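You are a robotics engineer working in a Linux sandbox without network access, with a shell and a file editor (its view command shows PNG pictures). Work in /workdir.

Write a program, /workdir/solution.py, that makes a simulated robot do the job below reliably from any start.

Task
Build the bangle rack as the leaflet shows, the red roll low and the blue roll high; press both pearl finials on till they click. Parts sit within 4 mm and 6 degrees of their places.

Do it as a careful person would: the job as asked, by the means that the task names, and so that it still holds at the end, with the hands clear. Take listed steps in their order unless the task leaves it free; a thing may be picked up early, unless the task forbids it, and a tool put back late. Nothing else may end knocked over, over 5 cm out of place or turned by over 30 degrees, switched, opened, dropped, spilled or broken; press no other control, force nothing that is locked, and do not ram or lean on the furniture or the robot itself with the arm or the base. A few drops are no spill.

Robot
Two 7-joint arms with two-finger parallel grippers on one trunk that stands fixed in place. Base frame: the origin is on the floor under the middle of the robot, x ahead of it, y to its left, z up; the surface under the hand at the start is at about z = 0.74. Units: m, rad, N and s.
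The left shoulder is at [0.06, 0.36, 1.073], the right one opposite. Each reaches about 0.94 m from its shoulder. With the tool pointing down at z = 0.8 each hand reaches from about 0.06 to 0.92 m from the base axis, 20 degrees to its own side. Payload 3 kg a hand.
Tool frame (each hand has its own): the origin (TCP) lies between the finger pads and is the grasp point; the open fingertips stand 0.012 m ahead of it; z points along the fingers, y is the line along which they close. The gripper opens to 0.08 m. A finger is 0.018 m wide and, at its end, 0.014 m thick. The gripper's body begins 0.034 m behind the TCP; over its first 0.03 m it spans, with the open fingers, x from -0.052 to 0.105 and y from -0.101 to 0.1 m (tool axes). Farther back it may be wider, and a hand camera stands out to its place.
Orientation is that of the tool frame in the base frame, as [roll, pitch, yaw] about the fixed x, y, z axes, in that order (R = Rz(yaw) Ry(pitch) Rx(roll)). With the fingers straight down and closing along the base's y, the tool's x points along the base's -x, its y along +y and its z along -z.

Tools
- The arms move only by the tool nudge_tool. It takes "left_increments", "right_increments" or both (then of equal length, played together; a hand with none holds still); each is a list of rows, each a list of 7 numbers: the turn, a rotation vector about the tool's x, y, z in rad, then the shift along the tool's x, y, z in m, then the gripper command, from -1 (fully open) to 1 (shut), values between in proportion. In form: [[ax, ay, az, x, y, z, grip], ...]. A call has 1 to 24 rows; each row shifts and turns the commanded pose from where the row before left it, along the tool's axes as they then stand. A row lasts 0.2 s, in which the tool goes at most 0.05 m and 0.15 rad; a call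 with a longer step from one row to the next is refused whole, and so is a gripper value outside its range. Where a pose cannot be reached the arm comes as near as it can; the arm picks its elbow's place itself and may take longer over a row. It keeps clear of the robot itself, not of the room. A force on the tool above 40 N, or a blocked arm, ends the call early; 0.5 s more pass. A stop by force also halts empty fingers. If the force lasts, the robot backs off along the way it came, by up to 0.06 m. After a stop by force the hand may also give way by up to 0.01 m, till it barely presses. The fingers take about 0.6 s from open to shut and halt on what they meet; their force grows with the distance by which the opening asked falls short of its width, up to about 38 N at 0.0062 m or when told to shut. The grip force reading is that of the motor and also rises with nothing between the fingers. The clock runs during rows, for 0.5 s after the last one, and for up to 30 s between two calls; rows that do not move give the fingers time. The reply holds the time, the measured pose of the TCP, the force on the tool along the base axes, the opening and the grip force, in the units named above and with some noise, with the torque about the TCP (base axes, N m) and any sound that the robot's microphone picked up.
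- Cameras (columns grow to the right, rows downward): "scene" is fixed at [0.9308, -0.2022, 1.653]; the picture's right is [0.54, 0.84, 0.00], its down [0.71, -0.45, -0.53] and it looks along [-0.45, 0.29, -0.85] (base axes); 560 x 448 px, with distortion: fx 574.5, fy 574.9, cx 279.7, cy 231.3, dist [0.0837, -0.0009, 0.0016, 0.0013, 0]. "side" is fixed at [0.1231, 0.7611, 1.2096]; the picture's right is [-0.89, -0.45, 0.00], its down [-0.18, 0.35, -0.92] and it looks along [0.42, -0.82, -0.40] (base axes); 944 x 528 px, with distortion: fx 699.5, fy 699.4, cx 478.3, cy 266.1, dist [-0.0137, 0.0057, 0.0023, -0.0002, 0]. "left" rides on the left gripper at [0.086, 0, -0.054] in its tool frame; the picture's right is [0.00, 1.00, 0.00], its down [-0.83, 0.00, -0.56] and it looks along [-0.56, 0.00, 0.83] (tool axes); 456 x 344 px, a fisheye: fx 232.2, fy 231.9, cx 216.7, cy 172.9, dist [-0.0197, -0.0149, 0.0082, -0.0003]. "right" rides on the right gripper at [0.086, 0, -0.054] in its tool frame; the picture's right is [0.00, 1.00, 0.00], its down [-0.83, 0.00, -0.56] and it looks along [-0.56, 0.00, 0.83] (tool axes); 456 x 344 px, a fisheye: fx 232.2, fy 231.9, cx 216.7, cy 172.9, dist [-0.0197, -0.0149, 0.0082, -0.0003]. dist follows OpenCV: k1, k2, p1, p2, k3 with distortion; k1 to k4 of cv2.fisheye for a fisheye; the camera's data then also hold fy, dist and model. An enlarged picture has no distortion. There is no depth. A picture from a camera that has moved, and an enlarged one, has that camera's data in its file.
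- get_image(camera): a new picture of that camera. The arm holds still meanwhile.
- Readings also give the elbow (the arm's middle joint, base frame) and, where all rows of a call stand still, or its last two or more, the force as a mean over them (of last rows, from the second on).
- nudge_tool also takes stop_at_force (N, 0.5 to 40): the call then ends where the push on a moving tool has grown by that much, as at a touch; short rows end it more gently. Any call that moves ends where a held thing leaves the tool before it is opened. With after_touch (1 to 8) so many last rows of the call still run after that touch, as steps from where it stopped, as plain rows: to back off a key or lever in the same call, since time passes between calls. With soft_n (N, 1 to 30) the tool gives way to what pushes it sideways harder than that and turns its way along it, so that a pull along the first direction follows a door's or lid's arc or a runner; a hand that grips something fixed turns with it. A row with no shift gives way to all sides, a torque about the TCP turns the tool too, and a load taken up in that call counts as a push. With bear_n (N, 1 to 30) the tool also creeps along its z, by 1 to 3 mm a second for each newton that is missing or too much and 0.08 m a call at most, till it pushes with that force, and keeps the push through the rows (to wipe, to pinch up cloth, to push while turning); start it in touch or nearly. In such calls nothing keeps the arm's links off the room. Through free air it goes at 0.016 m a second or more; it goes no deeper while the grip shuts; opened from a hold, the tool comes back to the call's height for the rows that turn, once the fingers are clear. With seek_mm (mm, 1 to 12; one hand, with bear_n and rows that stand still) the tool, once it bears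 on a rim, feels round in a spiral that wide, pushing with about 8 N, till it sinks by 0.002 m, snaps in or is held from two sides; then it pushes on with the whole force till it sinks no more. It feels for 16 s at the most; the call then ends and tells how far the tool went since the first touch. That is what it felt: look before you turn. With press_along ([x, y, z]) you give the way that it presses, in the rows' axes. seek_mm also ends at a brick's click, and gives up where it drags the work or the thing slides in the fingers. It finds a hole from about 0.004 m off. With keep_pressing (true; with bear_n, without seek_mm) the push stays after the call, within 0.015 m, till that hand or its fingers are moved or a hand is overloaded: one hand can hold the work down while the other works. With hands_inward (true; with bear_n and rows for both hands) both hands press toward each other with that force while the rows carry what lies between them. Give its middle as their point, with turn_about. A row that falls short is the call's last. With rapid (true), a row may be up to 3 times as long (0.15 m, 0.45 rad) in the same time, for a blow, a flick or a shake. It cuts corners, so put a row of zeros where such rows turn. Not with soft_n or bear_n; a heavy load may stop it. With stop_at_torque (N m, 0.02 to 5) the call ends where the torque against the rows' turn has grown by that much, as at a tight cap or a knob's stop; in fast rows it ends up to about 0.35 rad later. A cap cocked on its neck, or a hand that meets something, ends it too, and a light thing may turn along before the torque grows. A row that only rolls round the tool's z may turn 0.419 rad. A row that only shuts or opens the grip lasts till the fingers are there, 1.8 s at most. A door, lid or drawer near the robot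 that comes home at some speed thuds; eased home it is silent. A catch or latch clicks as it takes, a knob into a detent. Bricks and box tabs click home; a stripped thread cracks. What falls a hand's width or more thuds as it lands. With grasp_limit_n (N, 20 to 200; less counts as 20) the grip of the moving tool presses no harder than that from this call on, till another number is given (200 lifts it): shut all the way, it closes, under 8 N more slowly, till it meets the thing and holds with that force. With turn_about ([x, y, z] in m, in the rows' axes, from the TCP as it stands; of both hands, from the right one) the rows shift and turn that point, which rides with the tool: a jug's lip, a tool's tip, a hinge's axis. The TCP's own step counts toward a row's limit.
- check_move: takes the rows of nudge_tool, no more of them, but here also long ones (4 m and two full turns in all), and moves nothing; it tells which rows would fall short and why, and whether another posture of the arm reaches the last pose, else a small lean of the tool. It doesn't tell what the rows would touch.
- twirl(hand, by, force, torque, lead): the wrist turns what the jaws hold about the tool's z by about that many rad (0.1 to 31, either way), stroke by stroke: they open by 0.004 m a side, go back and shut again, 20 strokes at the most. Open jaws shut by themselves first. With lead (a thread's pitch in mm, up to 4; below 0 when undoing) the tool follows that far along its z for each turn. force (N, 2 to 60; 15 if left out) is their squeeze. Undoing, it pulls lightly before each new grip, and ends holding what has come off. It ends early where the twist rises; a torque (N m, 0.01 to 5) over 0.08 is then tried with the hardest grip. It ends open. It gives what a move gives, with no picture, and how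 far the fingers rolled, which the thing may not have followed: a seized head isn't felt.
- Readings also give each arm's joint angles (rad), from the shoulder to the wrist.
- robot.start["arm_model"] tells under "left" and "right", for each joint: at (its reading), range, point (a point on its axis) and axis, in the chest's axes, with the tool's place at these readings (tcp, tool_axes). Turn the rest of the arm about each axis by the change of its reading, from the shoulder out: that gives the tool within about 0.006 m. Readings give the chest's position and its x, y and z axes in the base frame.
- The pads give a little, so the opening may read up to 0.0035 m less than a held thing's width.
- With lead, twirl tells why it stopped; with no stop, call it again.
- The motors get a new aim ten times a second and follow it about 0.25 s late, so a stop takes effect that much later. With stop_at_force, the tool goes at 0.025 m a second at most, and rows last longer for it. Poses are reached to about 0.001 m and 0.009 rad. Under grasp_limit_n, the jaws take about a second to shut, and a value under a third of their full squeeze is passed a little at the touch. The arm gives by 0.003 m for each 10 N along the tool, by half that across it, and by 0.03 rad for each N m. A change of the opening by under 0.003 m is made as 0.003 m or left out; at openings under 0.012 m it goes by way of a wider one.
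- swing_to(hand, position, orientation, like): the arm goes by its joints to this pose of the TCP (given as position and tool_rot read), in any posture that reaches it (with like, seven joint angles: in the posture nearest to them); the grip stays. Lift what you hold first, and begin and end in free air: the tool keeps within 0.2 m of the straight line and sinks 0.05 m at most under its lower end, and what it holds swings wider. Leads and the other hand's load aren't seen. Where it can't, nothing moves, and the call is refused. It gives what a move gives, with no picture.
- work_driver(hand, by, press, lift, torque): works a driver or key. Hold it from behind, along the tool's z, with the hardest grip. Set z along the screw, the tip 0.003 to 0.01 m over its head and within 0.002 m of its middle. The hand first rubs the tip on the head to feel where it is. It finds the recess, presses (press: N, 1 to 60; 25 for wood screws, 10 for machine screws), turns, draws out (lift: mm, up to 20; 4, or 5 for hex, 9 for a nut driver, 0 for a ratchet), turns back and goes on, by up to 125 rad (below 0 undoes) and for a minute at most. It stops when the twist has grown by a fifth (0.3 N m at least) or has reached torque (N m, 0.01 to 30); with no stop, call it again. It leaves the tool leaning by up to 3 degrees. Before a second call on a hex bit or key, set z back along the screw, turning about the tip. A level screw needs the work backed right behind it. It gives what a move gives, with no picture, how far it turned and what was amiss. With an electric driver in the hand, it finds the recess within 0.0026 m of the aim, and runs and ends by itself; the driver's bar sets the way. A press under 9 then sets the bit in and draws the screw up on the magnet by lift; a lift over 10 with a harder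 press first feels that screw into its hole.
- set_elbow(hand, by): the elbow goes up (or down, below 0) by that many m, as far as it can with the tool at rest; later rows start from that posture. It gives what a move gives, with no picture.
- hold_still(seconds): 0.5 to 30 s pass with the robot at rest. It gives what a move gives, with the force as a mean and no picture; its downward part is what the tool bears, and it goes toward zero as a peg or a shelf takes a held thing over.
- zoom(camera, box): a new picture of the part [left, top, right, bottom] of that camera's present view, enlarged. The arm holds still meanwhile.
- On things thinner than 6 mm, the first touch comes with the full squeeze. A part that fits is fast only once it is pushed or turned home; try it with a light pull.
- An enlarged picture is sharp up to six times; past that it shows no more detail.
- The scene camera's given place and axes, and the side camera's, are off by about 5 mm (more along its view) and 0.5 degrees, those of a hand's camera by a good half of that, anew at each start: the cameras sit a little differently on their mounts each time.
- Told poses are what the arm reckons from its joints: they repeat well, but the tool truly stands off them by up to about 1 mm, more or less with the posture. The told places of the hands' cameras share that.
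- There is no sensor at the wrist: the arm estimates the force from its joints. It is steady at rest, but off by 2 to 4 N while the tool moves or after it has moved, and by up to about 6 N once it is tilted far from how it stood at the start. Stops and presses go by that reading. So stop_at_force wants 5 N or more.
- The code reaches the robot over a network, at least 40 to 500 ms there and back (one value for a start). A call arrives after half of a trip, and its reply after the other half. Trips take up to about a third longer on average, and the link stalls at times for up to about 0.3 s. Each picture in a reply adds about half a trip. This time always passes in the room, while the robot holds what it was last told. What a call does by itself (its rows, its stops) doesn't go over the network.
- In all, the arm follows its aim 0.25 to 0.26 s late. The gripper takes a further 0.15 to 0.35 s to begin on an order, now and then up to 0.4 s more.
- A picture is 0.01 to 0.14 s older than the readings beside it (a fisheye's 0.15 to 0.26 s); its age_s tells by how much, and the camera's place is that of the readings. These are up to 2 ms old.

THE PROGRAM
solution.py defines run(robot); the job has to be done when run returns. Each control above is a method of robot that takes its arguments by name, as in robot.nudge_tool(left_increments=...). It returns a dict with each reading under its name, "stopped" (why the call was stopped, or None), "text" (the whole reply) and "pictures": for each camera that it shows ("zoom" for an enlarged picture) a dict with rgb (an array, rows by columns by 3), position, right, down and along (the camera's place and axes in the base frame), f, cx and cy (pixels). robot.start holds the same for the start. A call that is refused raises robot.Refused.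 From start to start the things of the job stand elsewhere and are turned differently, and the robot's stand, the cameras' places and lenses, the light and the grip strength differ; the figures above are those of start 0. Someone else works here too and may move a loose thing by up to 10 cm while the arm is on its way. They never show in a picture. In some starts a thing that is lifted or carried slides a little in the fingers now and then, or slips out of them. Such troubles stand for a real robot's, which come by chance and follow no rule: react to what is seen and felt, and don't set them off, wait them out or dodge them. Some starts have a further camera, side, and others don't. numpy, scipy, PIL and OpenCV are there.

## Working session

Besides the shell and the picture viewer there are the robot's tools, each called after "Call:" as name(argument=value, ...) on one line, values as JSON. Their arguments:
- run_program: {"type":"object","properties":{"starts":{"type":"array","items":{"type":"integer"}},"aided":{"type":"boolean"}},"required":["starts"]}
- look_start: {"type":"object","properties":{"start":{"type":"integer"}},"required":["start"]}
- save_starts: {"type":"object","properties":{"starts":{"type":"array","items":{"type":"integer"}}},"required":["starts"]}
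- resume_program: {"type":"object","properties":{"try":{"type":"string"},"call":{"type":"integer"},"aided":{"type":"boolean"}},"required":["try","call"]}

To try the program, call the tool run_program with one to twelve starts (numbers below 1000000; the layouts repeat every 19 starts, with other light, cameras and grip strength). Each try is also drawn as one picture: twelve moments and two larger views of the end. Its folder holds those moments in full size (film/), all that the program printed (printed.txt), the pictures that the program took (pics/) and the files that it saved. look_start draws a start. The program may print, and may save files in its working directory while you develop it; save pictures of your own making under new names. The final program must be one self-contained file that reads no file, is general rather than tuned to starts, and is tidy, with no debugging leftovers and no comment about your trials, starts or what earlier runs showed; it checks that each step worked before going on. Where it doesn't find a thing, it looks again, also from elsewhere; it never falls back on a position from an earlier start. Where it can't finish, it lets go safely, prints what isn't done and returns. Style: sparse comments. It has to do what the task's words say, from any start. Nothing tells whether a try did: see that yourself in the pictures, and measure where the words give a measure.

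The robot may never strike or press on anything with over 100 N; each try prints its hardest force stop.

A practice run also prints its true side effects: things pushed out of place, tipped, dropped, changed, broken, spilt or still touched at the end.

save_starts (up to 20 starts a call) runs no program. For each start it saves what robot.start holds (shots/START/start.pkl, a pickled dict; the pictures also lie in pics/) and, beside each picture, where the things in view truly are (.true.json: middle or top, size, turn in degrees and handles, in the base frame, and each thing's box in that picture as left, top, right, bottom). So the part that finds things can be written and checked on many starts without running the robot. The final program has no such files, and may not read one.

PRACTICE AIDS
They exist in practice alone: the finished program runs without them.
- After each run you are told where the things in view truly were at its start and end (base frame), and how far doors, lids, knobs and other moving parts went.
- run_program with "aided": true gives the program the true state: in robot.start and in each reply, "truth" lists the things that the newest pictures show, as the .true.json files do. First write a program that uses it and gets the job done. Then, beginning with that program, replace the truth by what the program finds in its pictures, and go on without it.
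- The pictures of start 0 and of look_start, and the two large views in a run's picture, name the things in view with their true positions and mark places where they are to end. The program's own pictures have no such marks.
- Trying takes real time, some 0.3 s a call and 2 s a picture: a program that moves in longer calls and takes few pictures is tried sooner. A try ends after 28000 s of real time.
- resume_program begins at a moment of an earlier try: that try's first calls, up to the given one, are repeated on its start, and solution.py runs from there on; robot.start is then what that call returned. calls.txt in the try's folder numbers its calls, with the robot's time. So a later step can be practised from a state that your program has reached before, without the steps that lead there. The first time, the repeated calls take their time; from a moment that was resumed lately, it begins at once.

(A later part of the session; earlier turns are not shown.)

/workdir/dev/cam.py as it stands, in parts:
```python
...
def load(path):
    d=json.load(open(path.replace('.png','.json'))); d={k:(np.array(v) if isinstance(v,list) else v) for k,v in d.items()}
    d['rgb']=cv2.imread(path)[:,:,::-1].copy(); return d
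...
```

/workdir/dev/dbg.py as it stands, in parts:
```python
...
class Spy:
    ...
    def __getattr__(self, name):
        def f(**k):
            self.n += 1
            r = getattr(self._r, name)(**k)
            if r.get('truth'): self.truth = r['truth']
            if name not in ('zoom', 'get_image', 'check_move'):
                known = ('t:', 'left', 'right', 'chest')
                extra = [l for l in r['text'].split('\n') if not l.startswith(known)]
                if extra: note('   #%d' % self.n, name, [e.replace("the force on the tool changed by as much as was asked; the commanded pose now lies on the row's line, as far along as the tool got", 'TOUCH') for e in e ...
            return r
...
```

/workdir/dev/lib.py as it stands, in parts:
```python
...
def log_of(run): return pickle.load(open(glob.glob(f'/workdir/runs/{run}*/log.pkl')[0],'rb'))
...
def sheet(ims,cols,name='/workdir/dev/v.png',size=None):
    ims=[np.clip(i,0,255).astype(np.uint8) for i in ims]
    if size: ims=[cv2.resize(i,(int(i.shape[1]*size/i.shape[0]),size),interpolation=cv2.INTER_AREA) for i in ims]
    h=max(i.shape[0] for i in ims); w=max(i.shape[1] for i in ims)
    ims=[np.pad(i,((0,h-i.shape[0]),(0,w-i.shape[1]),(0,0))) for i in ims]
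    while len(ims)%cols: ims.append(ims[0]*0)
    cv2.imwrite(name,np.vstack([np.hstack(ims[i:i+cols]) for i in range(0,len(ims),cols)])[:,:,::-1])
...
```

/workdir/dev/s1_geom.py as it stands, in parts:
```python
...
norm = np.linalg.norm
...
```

Call:
run_program(starts=[1,2,6,11,12,15,17,18], aided=true)

```text
start 1: the program ran to its end; ended at 187 s after 109 calls; force stops 0; side effects: none; picture: runs/012_start1/film.png
truly, at the start (base frame, m): rack end middle [0.583, 0.19, 0.822], turned -90.0 degrees; rack end middle [0.573, -0.11, 0.822], turned 90.0 degrees; tie rail middle [0.428, 0.04, 0.766], turned -90.0 degrees; bangle roll middle [0.523, 0.307, 0.767], turned 7.0 degrees; bangle roll middle [0.528, -0.17, 0.767], turned -13.0 degrees; pearl finial middle [0.664, 0.236, 0.76], turned -129.0 degrees; pearl finial middle [0.36, 0.125, 0.749], turned 56.0 degrees; bangle rack leaflet middle [0.804, 0.103, 0.873], turned -88.0 degrees; rack plinth middle [0.538, 0.04, 0.763], turned -90.0 degrees; grey work board middle [0.538, 0.04, 0.755], turned -90.0 degrees
truly, at the end (base frame, m): rack end middle [0.583, 0.19, 0.822], turned -90.0 degrees; rack end middle [0.573, -0.11, 0.822], turned 90.0 degrees; tie rail middle [0.428, 0.04, 0.766], turned -90.0 degrees; bangle roll middle [0.522, 0.316, 0.767], turned 6.0 degrees; bangle roll middle [0.53, -0.163, 0.767], turned -13.0 degrees; pearl finial middle [0.664, 0.236, 0.76], turned -129.0 degrees; pearl finial middle [0.36, 0.125, 0.749], turned 56.0 degrees

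start 2: the program ran to its end; ended at 175 s after 112 calls; force stops 1, the hardest at 40 N; side effects: none; picture: runs/012_start2/film.png
truly, at the start (base frame, m): rack end middle [0.533, 0.14, 0.822], turned -90.0 degrees; rack end middle [0.523, -0.16, 0.822], turned 90.0 degrees; tie rail middle [0.378, -0.01, 0.766], turned -90.0 degrees; bangle roll middle [0.553, 0.396, 0.755], turned -16.0 degrees; bangle roll middle [0.377, -0.235, 0.767], turned 56.0 degrees; pearl finial middle [0.323, 0.052, 0.748], turned -142.0 degrees; pearl finial middle [0.513, -0.304, 0.748], turned 60.0 degrees; rack plinth middle [0.488, -0.01, 0.763], turned -90.0 degrees; grey work board middle [0.488, -0.01, 0.755], turned -90.0 degrees; bangle rack leaflet middle [0.801, -0.042, 0.873], turned -97.0 degrees
truly, at the end (base frame, m): rack end middle [0.533, 0.14, 0.822], turned -90.0 degrees; rack end middle [0.523, -0.16, 0.822], turned 90.0 degrees; tie rail middle [0.378, -0.01, 0.766], turned -90.0 degrees; bangle roll middle [0.553, 0.396, 0.755], turned -16.0 degrees; bangle roll middle [0.377, -0.235, 0.767], turned 56.0 degrees; pearl finial middle [0.323, 0.052, 0.748], turned -142.0 degrees; pearl finial middle [0.513, -0.304, 0.748], turned 60.0 degrees

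start 6: the program ran to its end; ended at 175 s after 114 calls; force stops 1, the hardest at 40 N; side effects: none; picture: runs/012_start6/film.png
truly, at the start (base frame, m): rack end middle [0.633, 0.19, 0.822], turned -90.0 degrees; rack end middle [0.623, -0.11, 0.822], turned 90.0 degrees; tie rail middle [0.478, 0.04, 0.766], turned -90.0 degrees; bangle roll middle [0.509, 0.25, 0.767], turned 97.0 degrees; bangle roll middle [0.614, -0.235, 0.767], turned -105.0 degrees; pearl finial middle [0.459, 0.278, 0.76], turned 4.0 degrees; pearl finial middle [0.424, -0.215, 0.748], turned 51.0 degrees; rack plinth middle [0.588, 0.04, 0.763], turned -90.0 degrees; grey work board middle [0.588, 0.04, 0.755], turned -90.0 degrees; bangle rack leaflet middle [0.877, -0.069, 0.873], turned -101.0 degrees
truly, at the end (base frame, m): rack end middle [0.633, 0.19, 0.822], turned -90.0 degrees; rack end middle [0.623, -0.11, 0.822], turned 90.0 degrees; tie rail middle [0.478, 0.04, 0.766], turned -90.0 degrees; bangle roll middle [0.516, 0.251, 0.767], turned 97.0 degrees; bangle roll middle [0.617, -0.236, 0.767], turned -105.0 degrees; pearl finial middle [0.459, 0.278, 0.76], turned 4.0 degrees; pearl finial middle [0.424, -0.215, 0.748], turned 51.0 degrees

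start 11: the program ran to its end; ended at 158 s after 115 calls; force stops 0; side effects: none; picture: runs/012_start11/film.png
truly, at the start (base frame, m): rack end middle [0.533, 0.14, 0.822], turned -90.0 degrees; rack end middle [0.523, -0.16, 0.822], turned 90.0 degrees; tie rail middle [0.378, -0.01, 0.766], turned -90.0 degrees; bangle roll middle [0.555, 0.171, 0.767], turned 0.0 degrees; bangle roll middle [0.607, -0.02, 0.767], turned 87.0 degrees; pearl finial middle [0.491, 0.296, 0.748], turned 59.0 degrees; pearl finial middle [0.431, -0.184, 0.76], turned -152.0 degrees; rack plinth middle [0.488, -0.01, 0.763], turned -90.0 degrees; grey work board middle [0.488, -0.01, 0.755], turned -90.0 degrees; bangle rack leaflet middle [0.801, 0.027, 0.873], turned -84.0 degrees
truly, at the end (base frame, m): rack end middle [0.533, 0.14, 0.822], turned -90.0 degrees; rack end middle [0.523, -0.16, 0.822], turned 90.0 degrees; tie rail middle [0.378, -0.01, 0.766], turned -90.0 degrees; bangle roll middle [0.556, 0.171, 0.767], turned 0.0 degrees; bangle roll middle [0.607, -0.02, 0.767], turned 87.0 degrees; pearl finial middle [0.491, 0.296, 0.748], turned 59.0 degrees; pearl finial middle [0.431, -0.184, 0.76], turned -152.0 degrees

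start 12: the program ran to its end; ended at 171 s after 107 calls; force stops 0; side effects: none; picture: runs/012_start12/film.png
truly, at the start (base frame, m): rack end middle [0.483, 0.19, 0.822], turned -90.0 degrees; rack end middle [0.473, -0.11, 0.822], turned 90.0 degrees; tie rail middle [0.328, 0.04, 0.766], turned -90.0 degrees; bangle roll middle [0.476, 0.242, 0.767], turned -175.0 degrees; bangle roll middle [0.485, -0.149, 0.767], turned 169.0 degrees; pearl finial middle [0.541, 0.077, 0.76], turned 31.0 degrees; pearl finial middle [0.244, -0.124, 0.748], turned 98.0 degrees; bangle rack leaflet middle [0.714, -0.011, 0.873], turned -84.0 degrees; rack plinth middle [0.438, 0.04, 0.763], turned -90.0 degrees; grey work board middle [0.438, 0.04, 0.755], turned -90.0 degrees
truly, at the end (base frame, m): rack end middle [0.483, 0.19, 0.822], turned -90.0 degrees; rack end middle [0.473, -0.11, 0.822], turned 90.0 degrees; tie rail middle [0.328, 0.04, 0.766], turned -90.0 degrees; bangle roll middle [0.477, 0.235, 0.767], turned -175.0 degrees; bangle roll middle [0.485, -0.149, 0.767], turned 169.0 degrees; pearl finial middle [0.541, 0.077, 0.76], turned 31.0 degrees; pearl finial middle [0.244, -0.124, 0.748], turned 98.0 degrees

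start 15: the program ran to its end; ended at 60 s after 35 calls; force stops 0; side effects: none; picture: runs/012_start15/film.png
truly, at the start (base frame, m): rack end middle [0.683, 0.09, 0.822], turned -90.0 degrees; rack end middle [0.673, -0.21, 0.822], turned 90.0 degrees; tie rail middle [0.528, -0.06, 0.766], turned -90.0 degrees; bangle roll middle [0.59, 0.145, 0.767], turned -12.0 degrees; bangle roll middle [0.572, -0.333, 0.767], turned 87.0 degrees; pearl finial middle [0.72, 0.261, 0.748], turned 47.0 degrees; pearl finial middle [0.748, -0.161, 0.76], turned 60.0 degrees; rack plinth middle [0.638, -0.06, 0.763], turned -90.0 degrees; grey work board middle [0.638, -0.06, 0.755], turned -90.0 degrees
truly, at the end (base frame, m): rack end middle [0.683, 0.09, 0.822], turned -90.0 degrees; rack end middle [0.673, -0.21, 0.822], turned 90.0 degrees; tie rail middle [0.528, -0.06, 0.766], turned -90.0 degrees; bangle roll middle [0.59, 0.148, 0.767], turned -12.0 degrees; bangle roll middle [0.575, -0.333, 0.767], turned 87.0 degrees; pearl finial middle [0.72, 0.261, 0.748], turned 47.0 degrees; pearl finial middle [0.748, -0.161, 0.76], turned 60.0 degrees; rack plinth middle [0.638, -0.06, 0.763], turned -90.0 degrees; grey work board middle [0.638, -0.06, 0.755], turned -90.0 degrees; bangle rack leaflet middle [0.948, -0.12, 0.873], turned -96.0 degrees

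start 17: the program ran to its end; ended at 89 s after 64 calls; force stops 0; side effects: none; picture: runs/012_start17/film.png
truly, at the start (base frame, m): rack end middle [0.683, 0.19, 0.822], turned -90.0 degrees; rack end middle [0.673, -0.11, 0.822], turned 90.0 degrees; tie rail middle [0.528, 0.04, 0.766], turned -90.0 degrees; bangle roll middle [0.711, 0.314, 0.767], turned 155.0 degrees; bangle roll middle [0.639, -0.354, 0.755], turned 155.0 degrees; pearl finial middle [0.787, 0.128, 0.749], turned -157.0 degrees; pearl finial middle [0.76, 0.007, 0.76], turned 151.0 degrees; rack plinth middle [0.638, 0.04, 0.763], turned -90.0 degrees; grey work board middle [0.638, 0.04, 0.755], turned -90.0 degrees
truly, at the end (base frame, m): rack end middle [0.683, 0.19, 0.822], turned -90.0 degrees; rack end middle [0.673, -0.11, 0.822], turned 90.0 degrees; tie rail middle [0.528, 0.04, 0.766], turned -90.0 degrees; bangle roll middle [0.711, 0.314, 0.767], turned 155.0 degrees; bangle roll middle [0.639, -0.354, 0.755], turned 155.0 degrees; pearl finial middle [0.787, 0.128, 0.749], turned -157.0 degrees; pearl finial middle [0.76, 0.007, 0.76], turned 151.0 degrees; rack plinth middle [0.638, 0.04, 0.763], turned -90.0 degrees; grey work board middle [0.638, 0.04, 0.755], turned -90.0 degrees; bangle rack leaflet middle [0.927, 0.065, 0.873], turned -86.0 degrees

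start 18: the program ran to its end; ended at 154 s after 108 calls; force stops 0; side effects: none; picture: runs/012_start18/film.png
truly, at the start (base frame, m): rack end middle [0.533, 0.19, 0.822], turned -90.0 degrees; rack end middle [0.523, -0.11, 0.822], turned 90.0 degrees; tie rail middle [0.378, 0.04, 0.766], turned -90.0 degrees; bangle roll middle [0.421, 0.317, 0.767], turned -5.0 degrees; bangle roll middle [0.382, -0.181, 0.767], turned 115.0 degrees; pearl finial middle [0.653, 0.193, 0.748], turned 116.0 degrees; pearl finial middle [0.424, 0.226, 0.76], turned 80.0 degrees; bangle rack leaflet middle [0.759, -0.032, 0.873], turned -89.0 degrees; rack plinth middle [0.488, 0.04, 0.763], turned -90.0 degrees; grey work board middle [0.488, 0.04, 0.755], turned -90.0 degrees
truly, at the end (base frame, m): rack end middle [0.533, 0.19, 0.822], turned -90.0 degrees; rack end middle [0.523, -0.11, 0.822], turned 90.0 degrees; tie rail middle [0.378, 0.04, 0.766], turned -90.0 degrees; bangle roll middle [0.421, 0.317, 0.767], turned -5.0 degrees; bangle roll middle [0.382, -0.181, 0.767], turned 115.0 degrees; pearl finial middle [0.653, 0.193, 0.748], turned 116.0 degrees; pearl finial middle [0.424, 0.226, 0.76], turned 80.0 degrees
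```

```bash
cd /workdir; for s in 2 6 15 17; do echo "== $s"; cut -c1-230 runs/012_start$s/notes.txt | grep -v TOUCH; done; cd dev; cat > t6.py <<'E'
from lib import *
ims=[]
for s in (1,2,6,11,12,17,18):
    L=log_of('012_start%d/'%s if 0 else '012_start%d'%s) if 0 else pickle.load(open(f'/workdir/runs/012_start{s}/log.pkl','rb'))
    row=[]
    for k in (0,1):
        r=[l for l in L if l.get('tag')=='fin%d'%k]
        pics=[cv2.resize(l['picture']['rgb'][78:378,78:378],(160,160),interpolation=cv2.INTER_AREA) for l in r]
        row+=pics+[np.zeros((160,160,3),np.uint8)]*(6-len(pics))
        if r: print(s,k,np.round(r[0]['at']*1e3),[(t['yaw'],t['tilt']) for t in r[0]['truth'] if 'finial' in t['name'] and norm(np.array(t['centre'])-r[0]['P']-r[0]['at'])<0.01],r[0]['picture']['rgb'].shape,r[0]['picture']['f'])
    ims+=row
sheet(ims,12)
E
python3 t6.py
```

```text
== 2
park left [-0.051, -0.597, -0.005, 2.621, 0.002, 1.114, -0.054] [-0.049, 0.3549, 1.3811] 2.1
park right [-0.045, -0.597, -0.007, 2.62, -0.005, 1.117, -0.051] [-0.0488, -0.3561, 1.3808] 4.0
left board [ 0.1 -0.2  0.7] [-2. -2.  1.] share 0.95
park left [-0.049, -0.593, -0.007, 2.618, -0.002, 1.121, -0.052] [-0.0481, 0.3549, 1.381] 51.7
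   #54 nudge_tool ['stops so far: 1, the hardest at 40 N', 'stopped in row 1 (right hand): the force on the tool passed its limit at 40 N (the readings are from after the stop); the commanded pose is now the measured one']
   #55 hold_still ['stops so far: 1, the hardest at 40 N']
   #56 nudge_tool ['stops so far: 1, the hardest at 40 N']
right board [0.1 0.4 1.1] [ 1. -2. -1.] share 0.91
   #57 nudge_tool ['stops so far: 1, the hardest at 40 N']
   #58 nudge_tool ['stops so far: 1, the hardest at 40 N']
   #59 swing_to ['stops so far: 1, the hardest at 40 N']
   #60 hold_still ['stops so far: 1, the hardest at 40 N']
   #62 swing_to ['stops so far: 1, the hardest at 40 N']
   #63 hold_still ['stops so far: 1, the hardest at 40 N']
   #65 swing_to ['stops so far: 1, the hardest at 40 N']
park right [-0.054, -0.595, -0.002, 2.62, 0.0, 1.117, -0.056] [-0.0491, -0.354, 1.3809] 95.9
   #66 swing_to ['stops so far: 1, the hardest at 40 N']
   #67 nudge_tool ['stops so far: 1, the hardest at 40 N']
   #68 hold_still ['stops so far: 1, the hardest at 40 N']
   #70 nudge_tool ['stops so far: 1, the hardest at 40 N']
   #71 swing_to ['stops so far: 1, the hardest at 40 N']
   #72 nudge_tool ['stops so far: 1, the hardest at 40 N']
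   #73 hold_still ['stops so far: 1, the hardest at 40 N']
   #75 nudge_tool ['stops so far: 1, the hardest at 40 N']
   #76 hold_still ['stops so far: 1, the hardest at 40 N']
   #78 nudge_tool ['stops so far: 1, the hardest at 40 N']
   #79 swing_to ['stops so far: 1, the hardest at 40 N']
   #80 nudge_tool ['stops so far: 1, the hardest at 40 N']
   #81 hold_still ['stops so far: 1, the hardest at 40 N']
   #83 nudge_tool ['stops so far: 1, the hardest at 40 N']
   #84 swing_to ['stops so far: 1, the hardest at 40 N']
   #85 nudge_tool ['stops so far: 1, the hardest at 40 N']
   #86 hold_still ['stops so far: 1, the hardest at 40 N']
   #88 nudge_tool ['stops so far: 1, the hardest at 40 N']
   #89 swing_to ['stops so far: 1, the hardest at 40 N']
park left [-0.063, -0.592, 0.003, 2.618, 0.007, 1.119, -0.066] [-0.048, 0.353, 1.381] 141.4
   #90 swing_to ['stops so far: 1, the hardest at 40 N']
   #91 nudge_tool ['stops so far: 1, the hardest at 40 N']
   #92 hold_still ['stops so far: 1, the hardest at 40 N']
   #94 nudge_tool ['stops so far: 1, the hardest at 40 N']
   #95 hold_still ['stops so far: 1, the hardest at 40 N']
   #97 nudge_tool ['stops so far: 1, the hardest at 40 N']
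   #98 hold_still ['stops so far: 1, the hardest at 40 N']
   #100 nudge_tool ['stops so far: 1, the hardest at 40 N']
   #101 hold_still ['stops so far: 1, the hardest at 40 N']
   #103 nudge_tool ['stops so far: 1, the hardest at 40 N']
   #104 swing_to ['stops so far: 1, the hardest at 40 N']
   #105 nudge_tool ['stops so far: 1, the hardest at 40 N']
   #106 hold_still ['stops so far: 1, the hardest at 40 N']
   #108 nudge_tool ['stops so far: 1, the hardest at 40 N']
   #109 hold_still ['stops so far: 1, the hardest at 40 N']
   #111 nudge_tool ['stops so far: 1, the hardest at 40 N']
   #112 swing_to ['stops so far: 1, the hardest at 40 N']
park right [-0.051, -0.593, -0.007, 2.616, 0.0, 1.122, -0.058] [-0.0478, -0.3549, 1.3809] 175.1
== 6
park left [-0.052, -0.595, -0.003, 2.62, -0.002, 1.115, -0.054] [-0.049, 0.3549, 1.3811] 1.8
park right [-0.049, -0.595, -0.003, 2.618, -0.005, 1.119, -0.051] [-0.0489, -0.3549, 1.381] 3.9
   #23 nudge_tool ['stops so far: 1, the hardest at 40 N', 'stopped in row 1 (left hand): the force on the tool passed its limit at 40 N (the readings are from after the stop); the commanded pose is now the measured one']
   #24 hold_still ['stops so far: 1, the hardest at 40 N']
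   #25 nudge_tool ['stops so far: 1, the hardest at 40 N']
left board [0.9 0.1 1.2] [-1. -1.  5.] share 0.92
   #26 nudge_tool ['stops so far: 1, the hardest at 40 N']
   #27 nudge_tool ['stops so far: 1, the hardest at 40 N']
   #28 swing_to ['stops so far: 1, the hardest at 40 N']
   #29 hold_still ['stops so far: 1, the hardest at 40 N']
   #31 swing_to ['stops so far: 1, the hardest at 40 N']
   #32 hold_still ['stops so far: 1, the hardest at 40 N']
   #34 nudge_tool ['stops so far: 1, the hardest at 40 N']
   #35 swing_to ['stops so far: 1, the hardest at 40 N']
park left [-0.047, -0.595, -0.009, 2.62, -0.007, 1.117, -0.049] [-0.0489, 0.356, 1.3808] 49.8
   #36 nudge_tool ['stops so far: 1, the hardest at 40 N']
   #37 hold_still ['stops so far: 1, the hardest at 40 N']
   #40 nudge_tool ['stops so far: 1, the hardest at 40 N']
   #41 hold_still ['stops so far: 1, the hardest at 40 N']
   #43 nudge_tool ['stops so far: 1, the hardest at 40 N']
   #44 hold_still ['stops so far: 1, the hardest at 40 N']
   #46 nudge_tool ['stops so far: 1, the hardest at 40 N']
   #47 hold_still ['stops so far: 1, the hardest at 40 N']
   #49 nudge_tool ['stops so far: 1, the hardest at 40 N']
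   #50 hold_still ['stops so far: 1, the hardest at 40 N']
   #52 nudge_tool ['stops so far: 1, the hardest at 40 N']
   #53 nudge_tool ['stops so far: 1, the hardest at 40 N']
   #55 hold_still ['stops so far: 1, the hardest at 40 N']
   #56 nudge_tool ['stops so far: 1, the hardest at 40 N']
right board [ 0.6 -0.2  0.9] [-3. -3. -0.] share 0.93
   #57 nudge_tool ['stops so far: 1, the hardest at 40 N']
   #58 nudge_tool ['stops so far: 1, the hardest at 40 N']
   #59 swing_to ['stops so far: 1, the hardest at 40 N']
   #60 hold_still ['stops so far: 1, the hardest at 40 N']
   #62 swing_to ['stops so far: 1, the hardest at 40 N']
   #63 hold_still ['stops so far: 1, the hardest at 40 N']
   #65 nudge_tool ['stops so far: 1, the hardest at 40 N']
   #66 swing_to ['stops so far: 1, the hardest at 40 N']
park right [-0.047, -0.595, -0.007, 2.618, -0.005, 1.119, -0.051] [-0.0491, -0.3551, 1.3809] 96.2
   #67 swing_to ['stops so far: 1, the hardest at 40 N']
   #68 nudge_tool ['stops so far: 1, the hardest at 40 N']
   #69 hold_still ['stops so far: 1, the hardest at 40 N']
   #71 nudge_tool ['stops so far: 1, the hardest at 40 N']
   #72 hold_still ['stops so far: 1, the hardest at 40 N']
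   #74 nudge_tool ['stops so far: 1, the hardest at 40 N']
   #75 hold_still ['stops so far: 1, the hardest at 40 N']
   #77 nudge_tool ['stops so far: 1, the hardest at 40 N']
   #78 hold_still ['stops so far: 1, the hardest at 40 N']
   #80 nudge_tool ['stops so far: 1, the hardest at 40 N']
   #81 swing_to ['stops so far: 1, the hardest at 40 N']
   #82 nudge_tool ['stops so far: 1, the hardest at 40 N']
   #83 hold_still ['stops so far: 1, the hardest at 40 N']
   #85 nudge_tool ['stops so far: 1, the hardest at 40 N']
   #86 swing_to ['stops so far: 1, the hardest at 40 N']
   #87 nudge_tool ['stops so far: 1, the hardest at 40 N']
   #88 hold_still ['stops so far: 1, the hardest at 40 N']
   #90 nudge_tool ['stops so far: 1, the hardest at 40 N']
   #91 swing_to ['stops so far: 1, the hardest at 40 N']
park left [-0.073, -0.597, 0.016, 2.62, 0.01, 1.115, -0.065] [-0.049, 0.3509, 1.3808] 138.9
   #92 swing_to ['stops so far: 1, the hardest at 40 N']
   #93 nudge_tool ['stops so far: 1, the hardest at 40 N']
   #94 hold_still ['stops so far: 1, the hardest at 40 N']
   #96 nudge_tool ['stops so far: 1, the hardest at 40 N']
   #97 hold_still ['stops so far: 1, the hardest at 40 N']
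   #99 nudge_tool ['stops so far: 1, the hardest at 40 N']
   #100 hold_still ['stops so far: 1, the hardest at 40 N']
   #102 nudge_tool ['stops so far: 1, the hardest at 40 N']
   #103 hold_still ['stops so far: 1, the hardest at 40 N']
   #105 nudge_tool ['stops so far: 1, the hardest at 40 N']
   #106 swing_to ['stops so far: 1, the hardest at 40 N']
   #107 nudge_tool ['stops so far: 1, the hardest at 40 N']
   #108 hold_still ['stops so far: 1, the hardest at 40 N']
   #110 nudge_tool ['stops so far: 1, the hardest at 40 N']
   #111 hold_still ['stops so far: 1, the hardest at 40 N']
   #113 nudge_tool ['stops so far: 1, the hardest at 40 N']
   #114 swing_to ['stops so far: 1, the hardest at 40 N']
park right [-0.054, -0.599, -0.003, 2.62, 0.002, 1.119, -0.056] [-0.0501, -0.3539, 1.3811] 175.0
== 15
park left [-0.049, -0.593, -0.005, 2.618, 0.0, 1.119, -0.058] [-0.0481, 0.3549, 1.3811] 2.9
park right [-0.044, -0.599, -0.012, 2.621, -0.007, 1.117, -0.051] [-0.0499, -0.3561, 1.3811] 4.5
left board [0.2 0.4 1. ] [-0.  1.  3.] share 0.92
END the left hand does not reach its aim
== 17
park left [-0.051, -0.597, -0.003, 2.62, -0.002, 1.119, -0.054] [-0.0491, 0.3551, 1.3809] 1.6
park right [-0.054, -0.595, 0.0, 2.618, -0.002, 1.121, -0.054] [-0.0491, -0.3539, 1.3811] 3.6
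left board [-0.3  0.3  0.2] [-1. -1.  1.] share 0.92
park left [-0.042, -0.599, -0.012, 2.621, -0.01, 1.115, -0.045] [-0.05, 0.356, 1.381] 49.3
right board [-0.3  0.   0.2] [ 0.  2. -5.] share 0.94
END the right hand does not reach its aim
1 0 [126. 196.   8.] [(-129.0, 0)] (456, 456, 3) 1701.1
1 1 [-178.   85.   -3.] [(56.0, 77)] (456, 456, 3) 1701.1
2 0 [-165.   62.   -4.] [(-142.0, 120)] (456, 456, 3) 1701.1
2 1 [  25. -294.   -4.] [(60.0, 0)] (456, 456, 3) 1701.1
6 0 [-129.  238.    8.] [(4.0, 0)] (456, 456, 3) 1701.1
6 1 [-164. -255.   -4.] [(51.0, 120)] (456, 456, 3) 1701.1
11 0 [  3. 306.  -4.] [(59.0, 143)] (456, 456, 3) 1701.1
11 1 [ -57. -174.    8.] [(-152.0, 0)] (456, 456, 3) 1701.1
12 0 [103.  37.   8.] [(31.0, 0)] (456, 456, 3) 1701.1
12 1 [-194. -164.   -4.] [(98.0, 120)] (456, 456, 3) 1701.1
18 0 [165. 153.  -4.] [(116.0, 143)] (456, 456, 3) 1701.1
18 1 [-64. 186.   8.] [(80.0, 0)] (456, 456, 3) 1701.1
```

View /workdir/dev/v.png

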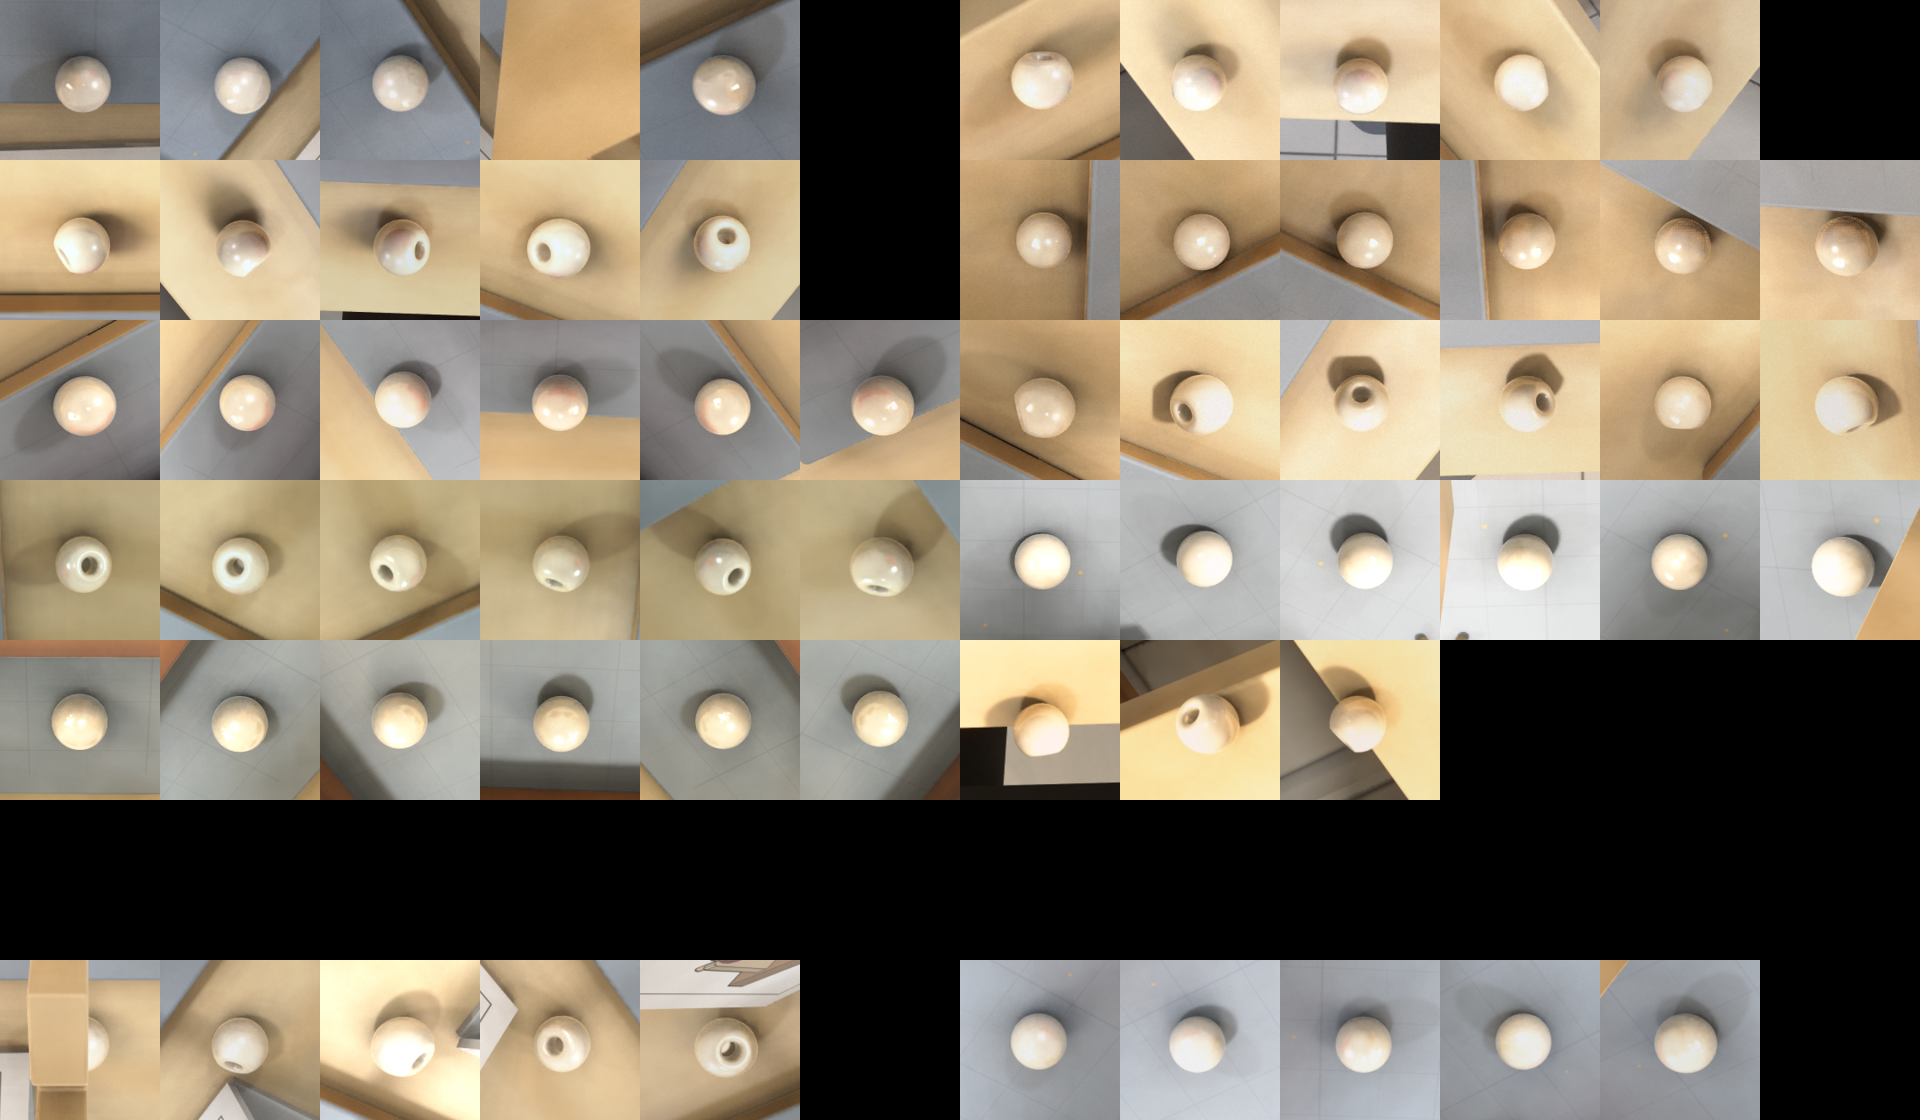

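```bash
cd /workdir/dev; sed -i "s/known = ('t:', 'left', 'right', 'chest')/known = ('t:', 'left_', 'right_', 'chest', 'stops so far')/" dbg.py; cat >> lib.py <<'E'
def load(run,s): return pickle.load(open(f'/workdir/runs/{run}_start{s}/log.pkl','rb'))
E
cat > t6.py <<'E'
from lib import *
ims=[]
for s in (2,12,18):
    L=load('012',s)
    ims+=[l['picture']['rgb'] for l in L if l.get('tag')=='survey']
sheet(ims,4)
E
python3 t6.py
```

```text
(no output)
```

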